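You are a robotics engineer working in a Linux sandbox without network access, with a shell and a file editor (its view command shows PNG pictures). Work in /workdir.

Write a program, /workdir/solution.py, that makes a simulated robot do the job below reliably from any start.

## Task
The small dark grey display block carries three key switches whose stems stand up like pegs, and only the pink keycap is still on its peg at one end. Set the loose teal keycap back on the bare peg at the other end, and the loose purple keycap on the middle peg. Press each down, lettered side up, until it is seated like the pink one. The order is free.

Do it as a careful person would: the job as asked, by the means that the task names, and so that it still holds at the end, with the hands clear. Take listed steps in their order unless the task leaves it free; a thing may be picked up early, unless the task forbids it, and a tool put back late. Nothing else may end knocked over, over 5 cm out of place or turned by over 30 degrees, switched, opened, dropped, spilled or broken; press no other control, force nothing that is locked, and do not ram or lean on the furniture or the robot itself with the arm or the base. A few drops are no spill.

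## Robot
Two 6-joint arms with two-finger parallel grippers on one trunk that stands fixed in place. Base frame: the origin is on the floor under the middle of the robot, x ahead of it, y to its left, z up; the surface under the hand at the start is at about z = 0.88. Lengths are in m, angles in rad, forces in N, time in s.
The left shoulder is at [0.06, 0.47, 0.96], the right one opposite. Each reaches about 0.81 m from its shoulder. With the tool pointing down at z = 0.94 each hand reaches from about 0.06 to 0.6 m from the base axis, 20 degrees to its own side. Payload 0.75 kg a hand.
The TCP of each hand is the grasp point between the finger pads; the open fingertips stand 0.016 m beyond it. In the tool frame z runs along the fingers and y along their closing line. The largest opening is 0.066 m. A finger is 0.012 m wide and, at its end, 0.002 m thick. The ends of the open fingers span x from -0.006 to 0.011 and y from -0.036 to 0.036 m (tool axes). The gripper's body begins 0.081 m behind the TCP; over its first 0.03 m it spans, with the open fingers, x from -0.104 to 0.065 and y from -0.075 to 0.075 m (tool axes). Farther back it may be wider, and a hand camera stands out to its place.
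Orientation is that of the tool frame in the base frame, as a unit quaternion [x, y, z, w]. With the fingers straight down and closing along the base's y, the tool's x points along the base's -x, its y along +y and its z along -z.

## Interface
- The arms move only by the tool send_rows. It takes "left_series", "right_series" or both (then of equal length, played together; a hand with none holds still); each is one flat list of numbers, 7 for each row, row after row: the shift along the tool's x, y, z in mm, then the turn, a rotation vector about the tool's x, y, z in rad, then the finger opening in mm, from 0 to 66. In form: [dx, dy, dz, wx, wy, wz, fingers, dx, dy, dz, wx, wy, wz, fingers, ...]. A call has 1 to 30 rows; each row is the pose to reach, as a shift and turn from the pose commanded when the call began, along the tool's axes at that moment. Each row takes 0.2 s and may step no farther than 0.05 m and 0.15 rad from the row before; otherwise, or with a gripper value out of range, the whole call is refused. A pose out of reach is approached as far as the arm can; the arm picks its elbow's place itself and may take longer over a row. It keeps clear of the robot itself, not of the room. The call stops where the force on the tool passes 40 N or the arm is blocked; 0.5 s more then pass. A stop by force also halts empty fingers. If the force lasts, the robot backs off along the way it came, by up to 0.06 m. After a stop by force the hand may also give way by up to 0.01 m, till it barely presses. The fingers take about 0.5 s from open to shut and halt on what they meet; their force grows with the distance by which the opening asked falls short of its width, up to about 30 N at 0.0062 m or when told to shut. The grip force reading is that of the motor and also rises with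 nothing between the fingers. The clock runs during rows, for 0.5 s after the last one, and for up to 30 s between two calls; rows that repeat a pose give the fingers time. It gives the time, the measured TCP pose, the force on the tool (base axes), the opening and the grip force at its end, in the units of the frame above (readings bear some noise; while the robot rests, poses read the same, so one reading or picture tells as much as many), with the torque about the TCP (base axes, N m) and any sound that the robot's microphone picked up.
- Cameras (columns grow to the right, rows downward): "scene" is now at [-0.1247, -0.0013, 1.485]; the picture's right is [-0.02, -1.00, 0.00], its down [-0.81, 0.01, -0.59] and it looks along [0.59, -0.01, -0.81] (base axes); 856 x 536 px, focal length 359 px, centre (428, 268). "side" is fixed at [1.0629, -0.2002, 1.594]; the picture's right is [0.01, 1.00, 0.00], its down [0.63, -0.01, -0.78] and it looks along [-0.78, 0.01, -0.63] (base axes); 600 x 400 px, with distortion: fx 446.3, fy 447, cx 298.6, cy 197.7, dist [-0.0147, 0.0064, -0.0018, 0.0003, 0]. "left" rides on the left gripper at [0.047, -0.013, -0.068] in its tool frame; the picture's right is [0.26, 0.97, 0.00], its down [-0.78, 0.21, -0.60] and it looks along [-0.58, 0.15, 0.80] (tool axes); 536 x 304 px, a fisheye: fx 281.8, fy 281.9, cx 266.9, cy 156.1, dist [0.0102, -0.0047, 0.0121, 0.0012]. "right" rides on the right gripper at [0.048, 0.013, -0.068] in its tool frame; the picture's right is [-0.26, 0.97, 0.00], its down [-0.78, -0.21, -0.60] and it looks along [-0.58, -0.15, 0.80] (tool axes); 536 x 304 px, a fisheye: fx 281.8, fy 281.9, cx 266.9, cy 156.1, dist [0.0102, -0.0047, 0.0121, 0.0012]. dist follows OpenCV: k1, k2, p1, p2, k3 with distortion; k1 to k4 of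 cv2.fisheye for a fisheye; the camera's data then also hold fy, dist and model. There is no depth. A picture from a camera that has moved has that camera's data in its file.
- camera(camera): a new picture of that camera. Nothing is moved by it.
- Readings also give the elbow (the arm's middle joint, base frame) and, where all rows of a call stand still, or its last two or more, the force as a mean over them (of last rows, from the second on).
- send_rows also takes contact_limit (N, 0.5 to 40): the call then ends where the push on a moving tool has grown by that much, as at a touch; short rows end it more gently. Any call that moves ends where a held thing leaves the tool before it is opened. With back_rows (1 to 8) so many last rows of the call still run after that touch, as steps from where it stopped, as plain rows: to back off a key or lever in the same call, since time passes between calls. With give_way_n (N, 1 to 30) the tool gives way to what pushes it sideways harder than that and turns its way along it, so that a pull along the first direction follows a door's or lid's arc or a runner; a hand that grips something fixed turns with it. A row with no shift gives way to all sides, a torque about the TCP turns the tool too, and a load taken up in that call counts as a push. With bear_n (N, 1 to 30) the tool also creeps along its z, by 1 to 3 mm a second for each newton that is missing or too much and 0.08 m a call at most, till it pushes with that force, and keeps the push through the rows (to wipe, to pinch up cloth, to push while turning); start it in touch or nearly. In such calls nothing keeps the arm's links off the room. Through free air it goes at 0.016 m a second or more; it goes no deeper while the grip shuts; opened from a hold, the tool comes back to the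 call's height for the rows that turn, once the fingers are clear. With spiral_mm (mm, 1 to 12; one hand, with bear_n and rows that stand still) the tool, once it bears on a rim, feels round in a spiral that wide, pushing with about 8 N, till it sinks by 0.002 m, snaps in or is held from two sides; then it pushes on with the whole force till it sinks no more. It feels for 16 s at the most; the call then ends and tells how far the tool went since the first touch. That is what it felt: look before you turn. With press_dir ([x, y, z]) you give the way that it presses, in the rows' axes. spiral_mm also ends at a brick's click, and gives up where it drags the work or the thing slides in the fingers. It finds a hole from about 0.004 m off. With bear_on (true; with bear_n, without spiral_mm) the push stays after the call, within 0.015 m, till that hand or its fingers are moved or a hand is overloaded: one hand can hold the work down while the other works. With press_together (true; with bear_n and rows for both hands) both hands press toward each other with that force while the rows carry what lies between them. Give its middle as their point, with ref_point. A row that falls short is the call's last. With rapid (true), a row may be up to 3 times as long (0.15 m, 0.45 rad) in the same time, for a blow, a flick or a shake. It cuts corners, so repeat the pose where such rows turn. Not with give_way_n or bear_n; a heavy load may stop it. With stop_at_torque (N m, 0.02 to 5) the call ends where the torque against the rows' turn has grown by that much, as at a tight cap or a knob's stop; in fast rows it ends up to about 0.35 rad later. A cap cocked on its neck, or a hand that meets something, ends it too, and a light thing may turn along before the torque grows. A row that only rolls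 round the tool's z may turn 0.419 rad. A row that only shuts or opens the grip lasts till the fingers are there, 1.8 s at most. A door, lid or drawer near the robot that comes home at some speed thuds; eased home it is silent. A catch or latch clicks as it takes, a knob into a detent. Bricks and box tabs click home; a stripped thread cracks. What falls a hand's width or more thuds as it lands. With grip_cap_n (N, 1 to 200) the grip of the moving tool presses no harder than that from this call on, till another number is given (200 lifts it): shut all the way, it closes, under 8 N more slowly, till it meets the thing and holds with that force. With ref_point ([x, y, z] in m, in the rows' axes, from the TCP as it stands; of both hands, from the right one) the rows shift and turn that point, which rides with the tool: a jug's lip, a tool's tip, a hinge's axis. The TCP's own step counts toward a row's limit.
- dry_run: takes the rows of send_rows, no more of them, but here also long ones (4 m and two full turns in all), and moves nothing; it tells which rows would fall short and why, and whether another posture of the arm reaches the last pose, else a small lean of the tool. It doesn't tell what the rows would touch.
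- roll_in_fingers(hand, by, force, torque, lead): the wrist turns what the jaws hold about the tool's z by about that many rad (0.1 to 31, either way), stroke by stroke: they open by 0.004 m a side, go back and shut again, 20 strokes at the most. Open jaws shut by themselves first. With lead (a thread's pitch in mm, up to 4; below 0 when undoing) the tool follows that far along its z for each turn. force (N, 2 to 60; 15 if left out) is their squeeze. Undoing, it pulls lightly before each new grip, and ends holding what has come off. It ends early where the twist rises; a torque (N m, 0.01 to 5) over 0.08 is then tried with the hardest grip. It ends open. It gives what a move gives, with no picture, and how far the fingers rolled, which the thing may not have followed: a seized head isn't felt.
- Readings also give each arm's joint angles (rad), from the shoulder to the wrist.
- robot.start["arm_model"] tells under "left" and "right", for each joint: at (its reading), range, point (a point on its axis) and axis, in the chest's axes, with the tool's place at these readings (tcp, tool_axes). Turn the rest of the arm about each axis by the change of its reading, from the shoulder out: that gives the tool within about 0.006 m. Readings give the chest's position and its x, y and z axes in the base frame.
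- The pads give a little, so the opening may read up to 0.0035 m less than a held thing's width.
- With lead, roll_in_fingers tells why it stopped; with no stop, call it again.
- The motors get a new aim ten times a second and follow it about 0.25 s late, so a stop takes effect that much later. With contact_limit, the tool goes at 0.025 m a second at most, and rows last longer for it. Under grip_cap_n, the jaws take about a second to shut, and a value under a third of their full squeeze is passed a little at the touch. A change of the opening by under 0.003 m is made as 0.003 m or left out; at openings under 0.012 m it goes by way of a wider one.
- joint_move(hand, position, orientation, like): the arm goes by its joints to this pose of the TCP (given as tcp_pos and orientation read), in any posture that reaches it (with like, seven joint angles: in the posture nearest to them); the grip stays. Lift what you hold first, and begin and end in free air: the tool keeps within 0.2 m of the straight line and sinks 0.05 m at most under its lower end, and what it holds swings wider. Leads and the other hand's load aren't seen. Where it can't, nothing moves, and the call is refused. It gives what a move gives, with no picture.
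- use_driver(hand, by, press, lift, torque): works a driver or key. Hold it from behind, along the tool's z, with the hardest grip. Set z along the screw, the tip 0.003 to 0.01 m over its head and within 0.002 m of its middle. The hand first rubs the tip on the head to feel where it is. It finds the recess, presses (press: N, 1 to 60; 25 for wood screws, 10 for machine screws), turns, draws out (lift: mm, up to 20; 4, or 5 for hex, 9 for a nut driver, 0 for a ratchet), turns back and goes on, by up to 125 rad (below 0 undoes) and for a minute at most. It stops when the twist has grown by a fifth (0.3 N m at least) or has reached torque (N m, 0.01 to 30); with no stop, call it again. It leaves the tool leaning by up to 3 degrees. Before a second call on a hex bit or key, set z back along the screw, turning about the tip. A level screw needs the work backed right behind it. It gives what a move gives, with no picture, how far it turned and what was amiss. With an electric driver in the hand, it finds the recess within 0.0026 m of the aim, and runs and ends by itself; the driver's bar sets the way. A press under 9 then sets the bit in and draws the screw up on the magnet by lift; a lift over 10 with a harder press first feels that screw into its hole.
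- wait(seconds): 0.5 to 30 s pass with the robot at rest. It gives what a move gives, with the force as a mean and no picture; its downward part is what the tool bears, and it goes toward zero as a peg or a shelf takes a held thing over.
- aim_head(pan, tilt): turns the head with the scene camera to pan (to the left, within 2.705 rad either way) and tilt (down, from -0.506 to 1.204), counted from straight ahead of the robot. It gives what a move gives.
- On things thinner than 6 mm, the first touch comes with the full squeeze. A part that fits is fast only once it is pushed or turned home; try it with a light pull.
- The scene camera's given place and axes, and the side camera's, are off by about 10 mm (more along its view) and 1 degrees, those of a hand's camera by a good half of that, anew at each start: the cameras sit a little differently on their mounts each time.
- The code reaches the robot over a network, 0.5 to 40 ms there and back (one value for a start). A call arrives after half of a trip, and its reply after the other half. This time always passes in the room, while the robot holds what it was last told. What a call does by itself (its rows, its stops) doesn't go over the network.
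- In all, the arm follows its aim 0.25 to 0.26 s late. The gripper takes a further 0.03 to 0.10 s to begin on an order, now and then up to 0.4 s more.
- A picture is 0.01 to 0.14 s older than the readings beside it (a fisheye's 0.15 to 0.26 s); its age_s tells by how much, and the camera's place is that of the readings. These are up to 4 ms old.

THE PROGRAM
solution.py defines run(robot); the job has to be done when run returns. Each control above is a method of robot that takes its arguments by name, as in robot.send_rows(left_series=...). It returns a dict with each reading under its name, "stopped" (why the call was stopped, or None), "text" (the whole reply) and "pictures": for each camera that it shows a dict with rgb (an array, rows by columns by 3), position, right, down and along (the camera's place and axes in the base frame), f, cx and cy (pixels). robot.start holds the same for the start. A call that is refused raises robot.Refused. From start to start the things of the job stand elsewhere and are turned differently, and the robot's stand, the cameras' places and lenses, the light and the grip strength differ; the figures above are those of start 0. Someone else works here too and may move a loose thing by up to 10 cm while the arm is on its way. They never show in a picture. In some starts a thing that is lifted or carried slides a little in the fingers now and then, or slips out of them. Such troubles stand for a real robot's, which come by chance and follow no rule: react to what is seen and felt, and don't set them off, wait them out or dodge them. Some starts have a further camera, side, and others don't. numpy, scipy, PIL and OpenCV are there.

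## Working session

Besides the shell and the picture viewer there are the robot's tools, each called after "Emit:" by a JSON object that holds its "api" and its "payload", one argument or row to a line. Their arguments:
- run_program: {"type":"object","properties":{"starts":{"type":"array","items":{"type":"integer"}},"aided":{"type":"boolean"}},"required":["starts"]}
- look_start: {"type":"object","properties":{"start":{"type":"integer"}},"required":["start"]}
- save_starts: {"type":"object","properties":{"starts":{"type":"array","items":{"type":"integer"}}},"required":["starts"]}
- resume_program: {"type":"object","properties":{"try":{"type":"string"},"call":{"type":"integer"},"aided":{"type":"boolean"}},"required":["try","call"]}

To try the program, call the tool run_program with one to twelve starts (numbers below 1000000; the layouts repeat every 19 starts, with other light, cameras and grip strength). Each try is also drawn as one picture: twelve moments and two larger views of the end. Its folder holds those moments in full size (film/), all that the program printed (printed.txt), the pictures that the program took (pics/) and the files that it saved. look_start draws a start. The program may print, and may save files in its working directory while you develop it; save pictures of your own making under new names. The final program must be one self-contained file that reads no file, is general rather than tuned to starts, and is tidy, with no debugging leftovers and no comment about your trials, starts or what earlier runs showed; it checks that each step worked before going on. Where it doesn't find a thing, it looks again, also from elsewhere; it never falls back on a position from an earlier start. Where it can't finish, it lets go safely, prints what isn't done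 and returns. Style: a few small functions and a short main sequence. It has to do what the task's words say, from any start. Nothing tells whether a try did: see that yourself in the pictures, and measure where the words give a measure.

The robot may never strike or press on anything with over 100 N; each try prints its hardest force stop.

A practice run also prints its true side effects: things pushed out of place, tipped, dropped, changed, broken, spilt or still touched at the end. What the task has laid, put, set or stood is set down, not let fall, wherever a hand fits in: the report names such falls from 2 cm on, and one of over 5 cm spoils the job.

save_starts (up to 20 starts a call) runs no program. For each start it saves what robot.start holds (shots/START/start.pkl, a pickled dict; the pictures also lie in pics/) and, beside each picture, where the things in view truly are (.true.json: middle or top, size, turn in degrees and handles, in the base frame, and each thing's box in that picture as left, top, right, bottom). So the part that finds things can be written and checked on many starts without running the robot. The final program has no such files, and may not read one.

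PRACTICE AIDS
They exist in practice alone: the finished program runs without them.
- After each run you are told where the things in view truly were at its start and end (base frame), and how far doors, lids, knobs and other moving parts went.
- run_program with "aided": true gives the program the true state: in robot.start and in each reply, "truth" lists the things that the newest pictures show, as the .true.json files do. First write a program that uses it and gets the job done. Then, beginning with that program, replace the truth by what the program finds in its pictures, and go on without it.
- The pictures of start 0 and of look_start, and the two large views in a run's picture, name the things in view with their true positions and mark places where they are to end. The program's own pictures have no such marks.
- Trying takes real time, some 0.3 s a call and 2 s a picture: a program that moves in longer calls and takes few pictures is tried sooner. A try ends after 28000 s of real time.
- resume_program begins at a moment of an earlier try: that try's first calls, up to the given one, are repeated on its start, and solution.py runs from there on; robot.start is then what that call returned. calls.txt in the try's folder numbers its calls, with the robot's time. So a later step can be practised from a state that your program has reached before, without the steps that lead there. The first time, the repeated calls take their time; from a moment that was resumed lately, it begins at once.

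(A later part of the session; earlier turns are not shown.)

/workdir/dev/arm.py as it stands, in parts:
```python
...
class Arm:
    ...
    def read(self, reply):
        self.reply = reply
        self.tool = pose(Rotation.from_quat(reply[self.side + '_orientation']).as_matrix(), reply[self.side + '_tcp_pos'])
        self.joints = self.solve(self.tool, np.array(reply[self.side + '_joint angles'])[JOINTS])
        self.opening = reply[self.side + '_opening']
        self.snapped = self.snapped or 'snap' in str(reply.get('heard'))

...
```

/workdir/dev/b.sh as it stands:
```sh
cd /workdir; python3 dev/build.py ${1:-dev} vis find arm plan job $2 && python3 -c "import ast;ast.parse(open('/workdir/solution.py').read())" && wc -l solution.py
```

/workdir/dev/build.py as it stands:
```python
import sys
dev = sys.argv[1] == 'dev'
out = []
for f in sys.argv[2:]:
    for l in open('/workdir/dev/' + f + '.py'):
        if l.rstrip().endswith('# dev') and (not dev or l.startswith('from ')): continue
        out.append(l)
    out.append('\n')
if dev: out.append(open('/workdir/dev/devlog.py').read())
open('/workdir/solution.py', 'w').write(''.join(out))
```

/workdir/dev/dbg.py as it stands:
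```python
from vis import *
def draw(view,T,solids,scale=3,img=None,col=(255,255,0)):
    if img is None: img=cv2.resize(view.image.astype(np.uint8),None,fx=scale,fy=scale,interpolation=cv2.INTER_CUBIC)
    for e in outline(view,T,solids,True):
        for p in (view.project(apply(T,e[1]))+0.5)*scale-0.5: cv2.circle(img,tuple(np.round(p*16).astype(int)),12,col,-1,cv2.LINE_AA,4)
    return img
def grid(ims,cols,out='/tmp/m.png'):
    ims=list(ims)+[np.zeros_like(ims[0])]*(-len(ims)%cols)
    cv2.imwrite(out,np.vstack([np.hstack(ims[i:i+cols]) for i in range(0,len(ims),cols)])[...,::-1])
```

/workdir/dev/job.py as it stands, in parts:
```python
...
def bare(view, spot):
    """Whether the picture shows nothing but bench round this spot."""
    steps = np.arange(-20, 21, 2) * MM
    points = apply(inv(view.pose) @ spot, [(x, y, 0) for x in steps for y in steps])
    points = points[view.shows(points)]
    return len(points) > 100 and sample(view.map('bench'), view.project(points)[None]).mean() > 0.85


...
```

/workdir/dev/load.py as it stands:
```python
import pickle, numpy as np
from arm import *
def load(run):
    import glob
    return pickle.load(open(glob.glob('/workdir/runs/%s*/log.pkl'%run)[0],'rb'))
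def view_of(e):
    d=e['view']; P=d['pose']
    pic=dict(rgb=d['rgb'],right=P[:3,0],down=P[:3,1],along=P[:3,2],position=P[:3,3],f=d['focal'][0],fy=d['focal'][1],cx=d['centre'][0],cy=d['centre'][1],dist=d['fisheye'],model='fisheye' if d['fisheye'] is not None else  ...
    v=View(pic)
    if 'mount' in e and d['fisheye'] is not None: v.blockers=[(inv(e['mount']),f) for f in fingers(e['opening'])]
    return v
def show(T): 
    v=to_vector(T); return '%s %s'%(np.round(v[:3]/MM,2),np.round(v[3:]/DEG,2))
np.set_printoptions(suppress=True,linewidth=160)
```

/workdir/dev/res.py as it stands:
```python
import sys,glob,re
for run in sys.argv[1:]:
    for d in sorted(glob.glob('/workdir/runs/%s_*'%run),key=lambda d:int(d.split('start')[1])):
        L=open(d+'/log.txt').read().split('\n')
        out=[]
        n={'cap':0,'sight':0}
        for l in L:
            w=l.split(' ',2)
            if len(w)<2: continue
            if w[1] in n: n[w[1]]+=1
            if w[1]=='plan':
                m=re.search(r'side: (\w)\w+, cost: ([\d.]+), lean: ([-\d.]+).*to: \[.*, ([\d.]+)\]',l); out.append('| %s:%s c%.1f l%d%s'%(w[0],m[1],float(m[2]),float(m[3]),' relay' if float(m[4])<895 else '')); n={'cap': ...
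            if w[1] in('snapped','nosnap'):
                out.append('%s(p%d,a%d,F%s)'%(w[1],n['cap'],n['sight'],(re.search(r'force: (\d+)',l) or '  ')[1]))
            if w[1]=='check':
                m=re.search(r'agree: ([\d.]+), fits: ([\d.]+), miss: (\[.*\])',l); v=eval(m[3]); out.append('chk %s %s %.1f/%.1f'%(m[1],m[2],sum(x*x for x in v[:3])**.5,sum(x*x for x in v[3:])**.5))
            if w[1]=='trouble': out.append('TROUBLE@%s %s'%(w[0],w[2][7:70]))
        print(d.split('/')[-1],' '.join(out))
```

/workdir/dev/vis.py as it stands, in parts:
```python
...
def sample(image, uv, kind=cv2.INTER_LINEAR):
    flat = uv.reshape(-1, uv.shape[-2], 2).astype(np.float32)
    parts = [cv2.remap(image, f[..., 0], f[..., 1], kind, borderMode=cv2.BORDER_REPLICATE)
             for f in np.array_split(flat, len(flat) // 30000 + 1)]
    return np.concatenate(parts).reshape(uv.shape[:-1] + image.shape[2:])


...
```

```bash
cd /workdir; sed -n 246,290p runs/026_start3/log.txt | cut -c1-190; echo; sed -n 302,330p runs/026_start3/log.txt | cut -c1-190; echo; sed -n 355,374p runs/026_start3/log.txt | cut -c1-190; cat dev/lm.py
```

```text
245 plan {side: left, cost: 1.41, lean: 4.0, roll: [0.0, 0.0], yaws: [-99.6, 15.0], to: [347.14, 14.86, 909.99]}
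246 send l t383.6 p[374.7, 113.4, 945.9] lag[1.0, 1.4, -1.7] F[-11.3, 13.3, -2.7] op34.1 g0.1  
247 send l t387.1 p[372.6, 122.0, 942.4] lag[0.1, -0.6, -16.0] F[13.3, -15.5, 0.3] op34.1 g0.0  
248 send l t388.0 p[373.8, 121.5, 938.6] lag[1.4, -0.8, -4.8] F[6.4, -7.8, 3.8] op34.1 g0.0  
249 look 
250 cap {roll: 0, agree: 0.82, v: [374.3, 126.21, 880.84, -0.38, -3.57, 169.99]}
251 aside {aside: 7.79, miss: [-2.12, 0.52, 39.24, 0.59, -0.3, 0.36]}
252 send l t391.1 p[374.6, 119.8, 912.3] lag[-0.0, 0.6, -5.4] F[-6.0, 5.5, -2.1] op34.1 g0.1  
253 settle {miss: [-0.06, 0.7, 1.43], turn: [-0.27, -0.17, -0.32], bias: [3.61, -2.93, 13.03, 1.9, -11.49, 6.46]}
254 look 
255 cap {roll: 0, agree: 0.78, v: [373.62, 124.37, 880.79, 2.14, -3.9, 169.22]}
256 aside {aside: 3.09, miss: [-1.63, 1.13, 13.54, 1.77, -0.11, 1.12]}
257 send l t394.4 p[374.9, 118.4, 907.6] lag[0.6, 0.8, -5.7] F[3.4, -2.9, 1.2] op34.1 g0.1  
258 settle {miss: [0.65, 0.65, 0.79], turn: [-0.03, 0.06, 0.04], bias: [4.04, -2.68, 13.45, 2.27, -12.23, 6.97]}
259 look 
260 cap {roll: 0, agree: 0.81, v: [373.66, 124.33, 881.03, 2.61, -3.52, 169.15]}
261 aside {aside: 0.91, miss: [0.03, 1.5, 8.61, 0.32, 0.34, 0.04]}
262 send l t396.9 p[374.5, 118.5, 904.0] lag[0.9, 0.1, -0.0] F[-8.5, 9.4, 0.1] op34.1 g0.0  
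263 send l t397.6 p[374.7, 118.3, 903.8] lag[1.3, -0.3, 2.3] F[0.7, -2.3, 4.9] op34.1 g0.1  
264 send l t398.3 p[374.4, 118.8, 899.6] lag[1.2, 0.0, 0.4] F[-8.2, 7.1, 0.4] op34.1 g0.1  
265 send l t399.0 p[374.4, 118.9, 899.4] lag[1.3, 0.0, 0.9] F[-0.4, 1.2, 3.8] op34.1 g0.1  
266 sunk {miss: 0.41}
267 look 
268 cap {roll: 0, agree: 0.81, v: [373.58, 123.86, 881.59, 0.89, -5.07, 169.68]}
269 aside {aside: 1.13, miss: [-0.65, 0.9, -0.38, -1.43, -0.2, -0.59]}
270 send l t403.3 p[374.4, 118.8, 898.8] lag[1.3, -0.1, 0.3] F[-2.1, 2.7, 3.6] op17.3 g3.5  {grip_cap_n: 3}
271 send l t404.4 p[374.4, 118.8, 898.7] lag[1.3, -0.1, 0.2] F[-3.2, 3.1, 3.2] op17.0 g4.0  {grip_cap_n: 5}
272 send l t405.7 p[374.7, 119.5, 943.7] lag[-0.3, 1.3, -21.0] F[0.0, 0.2, -8.2] op17.3 g4.3  
273 send l t412.3 p[350.4, 10.0, 942.3] lag[1.0, 1.3, -3.1] F[-12.4, 22.0, -4.8] op16.8 g2.7  
274 look 
275 held {like: 0.9, op: 16.8, d: [1.03, 0.15, -0.24, -17.15, 0.37, -1.33]}
276 sight {agree: 0.83, b: [315.78, 4.99, 884.1]}
277 send l t414.9 p[350.9, 9.6, 945.5] lag[0.7, -0.7, -21.9] F[14.6, -25.0, 3.5] op16.8 g3.2  
278 send l t421.5 p[367.9, 105.2, 947.1] lag[0.3, -1.5, -15.4] F[10.7, -15.0, 0.8] op16.8 g3.2  
279 send l t422.9 p[370.2, 119.2, 948.4] lag[0.5, -0.7, -14.5] F[10.7, -15.4, 1.2] op16.8 g3.0  
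280 look 
281 bare {bare: np.True_}
282 send l t426.0 p[367.3, 120.7, 909.2] lag[-0.7, 0.6, -5.4] F[-1.4, 1.5, -0.9] op16.8 g2.9  
283 settle {miss: [-1.14, 0.27, 0.77], turn: [0.07, -0.08, 0.22], bias: [3.77, -1.51, 12.54, 1.65, -12.47, 8.25]}
284 send l t428.4 p[367.3, 121.4, 900.5] lag[1.1, -1.0, 9.6] F[-9.9, 11.7, 9.1] op16.8 g3.4  
285 send l t429.3 p[367.4, 121.4, 900.4] lag[0.1, 0.5, -6.0] F[1.8, -2.4, 2.4] op16.8 g3.2  
286 send l t430.6 p[369.1, 121.4, 902.0] lag[1.8, 0.5, -4.4] F[1.7, -2.2, 0.6] op27.6 g0.0  
287 send l t431.7 p[369.4, 121.6, 935.8] lag[-0.2, 1.7, -18.4] F[-0.2, -0.5, -8.2] op27.8 g0.0  
288 trouble {what: "its peg was out of this hands reach"}
289 send l t433.0 p[370.4, 121.2, 982.8] lag[1.6, -0.4, -19.2] F[-0.2, -0.4, -8.0] op27.8 g0.0  

301 cap {roll: 0, agree: 0.82, v: [371.3, 128.71, 881.21, -0.1, -4.61, 169.97]}
302 aside {aside: 8.13, miss: [-2.8, -0.25, 35.01, 0.39, 0.03, -0.4]}
303 send l t455.5 p[373.1, 121.1, 911.3] lag[1.2, 0.2, -5.7] F[0.6, -2.2, -0.7] op33.8 g0.1  
304 settle {miss: [1.37, -0.12, 0.12], turn: [-0.29, -0.06, -0.15], bias: [4.08, -1.55, 12.74, 2.36, -11.23, 7.55]}
305 look 
306 cap {roll: 0, agree: 0.8, v: [370.92, 127.35, 880.81, 1.94, -4.51, 168.93]}
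307 aside {aside: 1.91, miss: [-0.28, 2.8, 12.59, 1.62, 0.11, 1.23]}
308 send l t458.8 p[371.3, 121.3, 906.8] lag[0.1, 1.1, -5.8] F[1.5, -1.4, 1.0] op33.8 g0.1  
309 settle {miss: [-0.15, 0.75, 0.01], turn: [0.01, 0.05, -0.14], bias: [4.27, -1.03, 11.89, 2.53, -11.1, 6.94]}
310 look 
311 cap {roll: 0, agree: 0.78, v: [370.57, 126.97, 881.24, 2.48, -3.86, 169.54]}
312 aside {aside: 1.03, miss: [-0.25, 1.02, 7.6, 0.31, 0.53, -0.44]}
313 send l t461.3 p[370.8, 121.7, 902.6] lag[0.2, 0.8, -1.6] F[-10.7, 11.6, -1.5] op33.8 g0.0  
314 send l t462.0 p[370.7, 121.8, 902.3] lag[0.2, 0.7, -0.2] F[-1.7, 0.8, 3.3] op33.8 g0.1  
315 send l t462.7 p[370.7, 121.9, 901.7] lag[0.4, 0.7, 0.7] F[-3.8, 4.7, 1.9] op33.8 g0.1  
316 send l t463.4 p[371.2, 121.3, 900.8] lag[1.0, -0.0, 1.1] F[-1.6, 2.7, 4.5] op33.8 g0.1  
317 send l t464.1 p[371.2, 121.3, 900.6] lag[1.0, -0.1, 1.7] F[-1.5, 2.2, 4.7] op33.8 g0.1  
318 send l t464.9 p[370.7, 121.9, 898.8] lag[0.6, 0.4, 0.6] F[-7.2, 7.2, 1.8] op34.1 g0.2  
319 sunk {miss: -0.4}
320 look 
321 cap {roll: 0, agree: 0.84, v: [370.5, 126.38, 881.67, 1.13, -3.51, 169.27]}
322 aside {aside: 1.24, miss: [-1.22, 0.37, -0.82, -1.51, 1.4, -0.21]}
323 send l t468.3 p[371.0, 121.7, 899.0] lag[0.9, 0.2, 0.8] F[-5.1, 6.4, 2.9] op16.8 g3.0  {grip_cap_n: 3}
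324 send l t469.4 p[371.1, 121.7, 899.0] lag[1.0, 0.2, 0.8] F[-4.9, 5.6, 2.9] op16.8 g3.7  {grip_cap_n: 5}
325 send l t472.0 p[372.2, 122.3, 946.8] lag[0.0, 0.0, 0.0] F[1.7, 0.0, 0.3] op0.0 g8.4 stopped in row 4 (left hand): the held thing left the tool; the commanded pose is now the measured one
326 send l t473.0 p[372.5, 122.1, 946.8] lag[0.0, 0.0, 0.0] F[5.1, -6.0, 2.7] op0.0 g8.9 stopped in row 1 (left hand): the held thing left the tool; the commanded pose is now the measured on
327 trouble {what: stopped in row 1 (left hand): the held thing left the tool; the commanded pose is now the measured one}
328 send l t473.7 p[372.6, 122.3, 946.7] lag[0.6, 0.4, -5.9] F[5.7, -5.0, -0.9] op0.0 g9.1  
329 send l t475.0 p[372.7, 122.3, 946.8] lag[0.7, 0.4, -5.8] F[4.9, -5.4, -1.1] op28.1 g0.1  

354 cap {roll: 0, agree: 0.87, v: [372.02, 125.62, 882.55, 0.13, 5.51, -161.82]}
355 aside {aside: 0.39, miss: [-0.61, 1.09, 9.77, 0.53, 1.04, -0.09]}
356 send l t508.0 p[368.4, 121.8, 906.4] lag[0.1, -0.7, 5.7] F[-8.2, 10.1, -0.5] op34.1 g0.1  
357 send l t508.8 p[368.5, 121.6, 905.9] lag[0.5, -1.2, 8.1] F[-0.2, -1.1, 5.8] op34.1 g0.0  
358 send l t509.5 p[368.3, 122.0, 901.7] lag[0.5, -1.1, 6.6] F[-3.1, 2.1, 3.3] op34.1 g0.0  
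359 send l t510.2 p[368.3, 122.1, 901.5] lag[0.6, -1.1, 7.1] F[-3.5, 3.3, 2.7] op34.1 g0.0  
360 send l t510.9 p[368.1, 122.1, 900.7] lag[0.5, -1.1, 7.0] F[-1.1, 2.3, 2.8] op34.1 g0.1  
361 sunk {miss: 0.17}
362 look 
363 cap {roll: 0, agree: 0.87, v: [371.75, 124.92, 882.39, -0.16, 4.65, -162.34]}
364 aside {aside: 0.59, miss: [-0.57, 0.16, 0.03, -0.9, 1.0, 0.24]}
365 send l t514.5 p[367.7, 123.4, 899.7] lag[0.1, 0.2, 6.0] F[-9.7, 10.6, 0.4] op17.0 g3.1  {grip_cap_n: 3}
366 send l t515.6 p[367.7, 123.3, 899.6] lag[0.1, 0.1, 5.9] F[-6.7, 7.1, 1.5] op16.8 g5.8  {grip_cap_n: 5}
367 send l t516.9 p[367.7, 124.3, 950.2] lag[-0.6, 1.6, -14.4] F[1.6, -0.8, -7.3] op16.8 g5.9  
368 send l t522.2 p[348.5, 8.0, 948.2] lag[0.0, 0.0, 0.0] F[8.8, -14.2, 5.0] op0.0 g25.9 stopped in row 22 (left hand): the held thing left the tool; the commanded pose is now the measured o
369 send l t522.9 p[348.5, 8.0, 948.1] lag[-0.4, -0.0, -1.4] F[2.7, -4.5, 0.8] op0.0 g25.5  
370 send l t524.2 p[348.5, 8.1, 948.1] lag[-0.4, 0.1, -1.4] F[3.2, -6.0, 0.9] op28.1 g0.0  
371 send l t525.3 p[348.3, 9.6, 986.6] lag[0.7, 0.1, -16.6] F[1.3, 0.4, -7.3] op28.1 g0.1  
372 trouble {what: stopped in row 22 (left hand): the held thing left the tool; the commanded pose is now the measured one}
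373 send l t531.9 p[330.3, 311.5, 1056.3] lag[2.2, -0.9, -0.3] F[11.5, -6.9, 3.7] op28.1 g0.0  
from load import *
from dbg import *
import sys
L=load(sys.argv[1]); cols=int(sys.argv[2]); sc=float(sys.argv[3]); crop=list(map(int,sys.argv[4].split(','))) if sys.argv[4]!='-' else None
idx=[i for i,e in enumerate(L) if 'view' in e]
sel=eval('idx[%s]'%sys.argv[5]) if ':' in sys.argv[5] else list(map(int,sys.argv[5].split(',')))
ims=[]
for i in sel:
    im=L[i]['view']['rgb']
    if im.shape[0]!=304: im=cv2.resize(im,(536,304))
    if crop: im=im[crop[1]:crop[3],crop[0]:crop[2]]
    im=cv2.resize((255*(im/255)**.75).astype(np.uint8),None,fx=sc,fy=sc,interpolation=cv2.INTER_CUBIC)
    cv2.putText(im,str(i),(4,16),0,.55,(255,255,0),1); ims.append(im)
grid(ims,cols)
```

```bash
cd /workdir/dev; sed -n 62,100p ../runs/026_start3/log.txt | cut -c1-150; python3 lm.py 026_start3 3 0.8 - 75,78,81,229,274,320
```

```text
61 send l t172.0 p[385.0, 96.3, 909.0] lag[0.8, 0.5, 0.6] F[-3.5, 5.1, 2.1] op33.1 g0.0  
62 send l t172.8 p[384.9, 96.5, 906.9] lag[0.8, 0.5, 0.0] F[-2.9, 3.9, 3.7] op33.1 g0.1  
63 send l t173.5 p[384.9, 96.5, 906.5] lag[0.8, 0.4, 0.3] F[-2.5, 5.0, 3.8] op33.1 g0.1  
64 send l t174.2 p[385.1, 96.5, 906.5] lag[1.0, 0.4, 1.0] F[-1.0, 1.7, 3.9] op33.1 g0.1  
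65 send l t174.9 p[385.4, 96.7, 906.1] lag[1.4, 0.5, 1.3] F[-0.4, 0.9, 6.0] op33.1 g0.1  
66 sunk {miss: 0.29}
67 look 
68 cap {roll: -3.14, agree: 0.84, v: [387.73, 98.13, 885.9, 3.47, -0.74, -11.62]}
69 aside {aside: 1.01, miss: [0.9, -0.26, -0.48, 1.06, 0.43, 0.54]}
70 send l t178.3 p[384.7, 96.8, 904.1] lag[0.7, 0.6, -0.7] F[-2.5, 2.1, 4.7] op17.8 g1.5  {grip_cap_n: 3}
71 send l t179.4 p[384.8, 96.8, 904.1] lag[0.8, 0.6, -0.7] F[-3.0, 6.1, 2.3] op17.3 g5.1  {grip_cap_n: 5}
72 send l t180.9 p[385.8, 98.3, 949.8] lag[0.3, 2.0, -20.0] F[0.4, 0.3, -8.6] op17.3 g5.6  
73 send l t187.5 p[382.2, 108.3, 949.8] lag[0.3, -0.3, -1.7] F[-18.8, 16.9, -4.1] op16.8 g3.9  
74 send l t188.8 p[382.9, 109.7, 950.8] lag[1.6, -0.3, -1.4] F[-10.8, 8.3, -2.1] op16.8 g3.8  
75 look 
76 bare {bare: False}
77 send l t191.4 p[430.2, 111.8, 949.5] lag[0.7, -1.5, -20.0] F[23.7, -18.3, 2.2] op16.8 g4.1  
78 look 
79 bare {bare: False}
80 send l t194.0 p[382.9, 157.9, 950.6] lag[3.6, -2.5, -15.7] F[19.6, -15.5, 0.1] op16.8 g4.0  
81 look 
82 bare {bare: False}
83 send l t196.7 p[378.7, 60.1, 954.9] lag[0.5, 3.1, -7.6] F[-10.4, 10.9, -3.0] op16.8 g3.9  
84 look 
85 bare {bare: False}
86 send l t199.9 p[431.1, 160.5, 951.0] lag[-0.2, -1.2, -1.3] F[-17.9, 12.9, -3.9] op16.8 g4.0  
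87 look 
88 bare {bare: False}
89 send l t202.9 p[426.8, 62.0, 946.4] lag[2.0, 2.2, -18.6] F[16.0, -13.3, 2.0] op16.8 g3.9  
90 look 
91 bare {bare: False}
92 send l t207.4 p[429.9, 63.1, 907.7] lag[0.5, 0.7, -12.1] F[12.3, -9.7, 2.6] op16.8 g4.2  
93 settle {miss: [-2.04, 2.34, -3.43], turn: [8.93, -12.08, 4.31], bias: [4.71, -7.79, 18.05, 0.64, -15.98, 3.04]}
94 send l t209.1 p[430.9, 62.1, 913.0] lag[1.1, 0.3, -9.2] F[-16.7, 14.4, -4.5] op16.8 g4.5  
95 settle {miss: [-1.04, 1.34, 1.87], turn: [9.17, -12.55, 4.72], bias: [4.32, -12.29, 22.55, 1.51, -20.48, -0.21]}
96 send l t212.7 p[429.4, 62.5, 897.4] lag[2.7, -2.0, 15.1] F[-15.4, 15.1, 11.4] op16.8 g4.5  
97 send l t213.8 p[429.4, 62.5, 897.4] lag[3.3, -2.6, 20.5] F[-17.6, 15.3, 14.1] op16.8 g3.8  
98 send l t215.2 p[432.0, 61.5, 899.8] lag[1.7, 0.8, -7.6] F[-3.4, 3.5, -0.1] op16.8 g4.2  
99 send l t216.5 p[431.9, 61.5, 899.7] lag[1.6, 0.8, -7.7] F[0.5, -1.4, 1.7] op27.8 g0.1  
```

View /tmp/m.png

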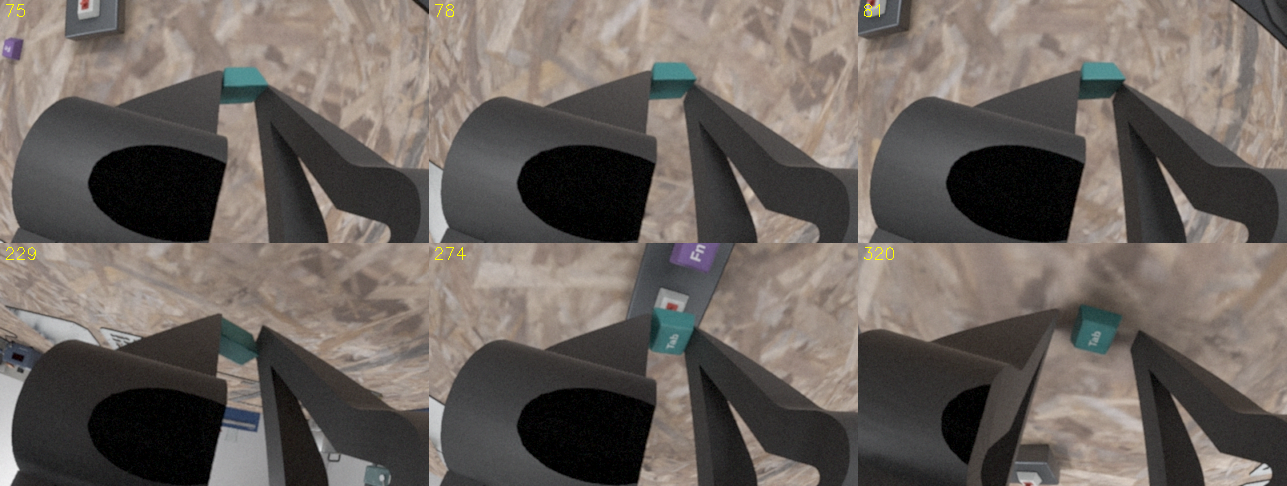

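```bash
cd /workdir/dev; cat load.py; python3 - <<'EOF'
from load import *
import pickle,glob
s=pickle.load(open(glob.glob('/workdir/shots/*/start.pkl')[0],'rb'))
for side in('left','right'):
    print(np.round(s['arm_model'][side]['range'],2).tolist())
L=load('026_start3')
for i in (20,70,73,92,94,96,229,232,415,433):
    e=L[i]
    if 'reply' in e: print(i,e['tag'],e['reply']['left_joint angles'],np.round(e['joints'],2), e['reply']['text'][:0])
print(L[92]['reply']['text'])
EOF
```

```text
import pickle, numpy as np
from arm import *
def load(run):
    import glob
    return pickle.load(open(glob.glob('/workdir/runs/%s*/log.pkl'%run)[0],'rb'))
def view_of(e):
    d=e['view']; P=d['pose']
    pic=dict(rgb=d['rgb'],right=P[:3,0],down=P[:3,1],along=P[:3,2],position=P[:3,3],f=d['focal'][0],fy=d['focal'][1],cx=d['centre'][0],cy=d['centre'][1],dist=d['fisheye'],model='fisheye' if d['fisheye'] is not None else None)
    v=View(pic)
    if 'mount' in e and d['fisheye'] is not None: v.blockers=[(inv(e['mount']),f) for f in fingers(e['opening'])]
    return v
def show(T): 
    v=to_vector(T); return '%s %s'%(np.round(v[:3]/MM,2),np.round(v[3:]/DEG,2))
np.set_printoptions(suppress=True,linewidth=160)
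[[-3.05, 3.05], [-1.82, 1.22], [0.0, 0.0], [0.03, 3.11], [-3.05, 3.05], [-1.83, 2.2], [-3.05, 3.05]]
[[-3.05, 3.05], [-1.82, 1.22], [0.0, 0.0], [0.03, 3.11], [-3.05, 3.05], [-1.83, 2.2], [-3.05, 3.05]]
20 send [1.031, 0.318, 0.0, 1.78, -0.735, 0.74, 1.265] [ 1.03  0.32  1.78 -0.73  0.74  1.26] 
70 send [1.052, 0.361, 0.0, 1.751, -0.747, 0.796, 1.304] [ 1.05  0.36  1.75 -0.75  0.8   1.3 ] 
73 send [0.766, 0.682, 0.0, 0.942, 0.192, 1.78, 0.805] [0.77 0.68 0.94 0.19 1.78 0.81] 
92 send [0.726, 1.014, 0.0, 0.466, 0.309, 1.848, 0.745] [0.73 1.01 0.47 0.31 1.85 0.74] 
94 send [0.728, 1.014, 0.0, 0.447, 0.309, 1.859, 0.744] [0.73 1.02 0.44 0.31 1.86 0.74] 
96 send [0.726, 1.035, 0.0, 0.464, 0.316, 1.845, 0.744] [0.73 1.04 0.46 0.32 1.85 0.74] 
229 look [1.112, 0.241, 0.0, 1.778, -0.829, 0.953, 1.534] [ 1.11  0.24  1.78 -0.83  0.95  1.54] 
232 settle [1.107, 0.3, 0.0, 1.838, -0.901, 0.864, 1.646] [ 1.11  0.3   1.84 -0.9   0.86  1.65] 
415 look [0.792, 0.71, 0.0, 0.888, 0.344, 1.838, 0.796] [0.79 0.71 0.89 0.34 1.84 0.8 ] 
433 settle [0.789, 0.991, 0.0, 0.501, 0.339, 1.799, 0.78] [0.79 0.99 0.5  0.34 1.8  0.78] 
clock: 207.4
left_tcp_pos: [0.4299, 0.0631, 0.9077]
left_orientation: [0.019, 0.984, -0.05, -0.17]
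left_ft_force: [12.3, -9.7, 2.6]
left_moment: [0.21, 0.23, -0.13]
left_opening: 0.0168
left_gripper_force: 4.2
left_joint angles: [0.726, 1.014, 0.0, 0.466, 0.309, 1.848, 0.745]
left_elbow: [0.2741, 0.2799, 1.068]
right_tcp_pos: [0.3295, -0.3614, 1.063]
right_orientation: [0.004, 1.0, -0.003, 0.007]
right_ft_force: [-0.6, -0.6, 0.3]
right_moment: [-0.01, 0.02, 0.0]
right_opening: 0.066
right_gripper_force: 0.0
right_joint angles: [0.389, -0.234, 0.0, 1.813, -0.009, 1.552, 0.398]
right_elbow: [0.049, -0.474, 1.2659]
left joints allow a turn about the tool's z of: [3.665, -2.269]
chest position: [0.0, 0.0, 0.9598]
chest axes: [[1.0, 0.0, 0.0], [0.0, 1.0, 0.0], [0.0, 0.0, 1.0]]
head pan, tilt: [0.002, 0.951]
```

```bash
cd /workdir/dev; python3 - <<'EOF'
s=open('job.py').read()
s=s.replace('''    """Whether the picture shows nothing but bench round this spot."""''','''    """Whether the picture shows nothing in the way round this spot."""''')
s=s.replace("return len(points) > 100 and sample(","return len(points) < 100 or sample(")
open('job.py','w').write(s)
s=open('res.py').read()
s=s.replace("""' relay' if float(m[4])<895 else ''))""","""(' ROLL' if 'roll: [0.0' not in l else ' relay') if float(m[4])<895 else ''))""")
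open('res.py','w').write(s)
EOF
sh b.sh dev
```

```text
1082 solution.py
```

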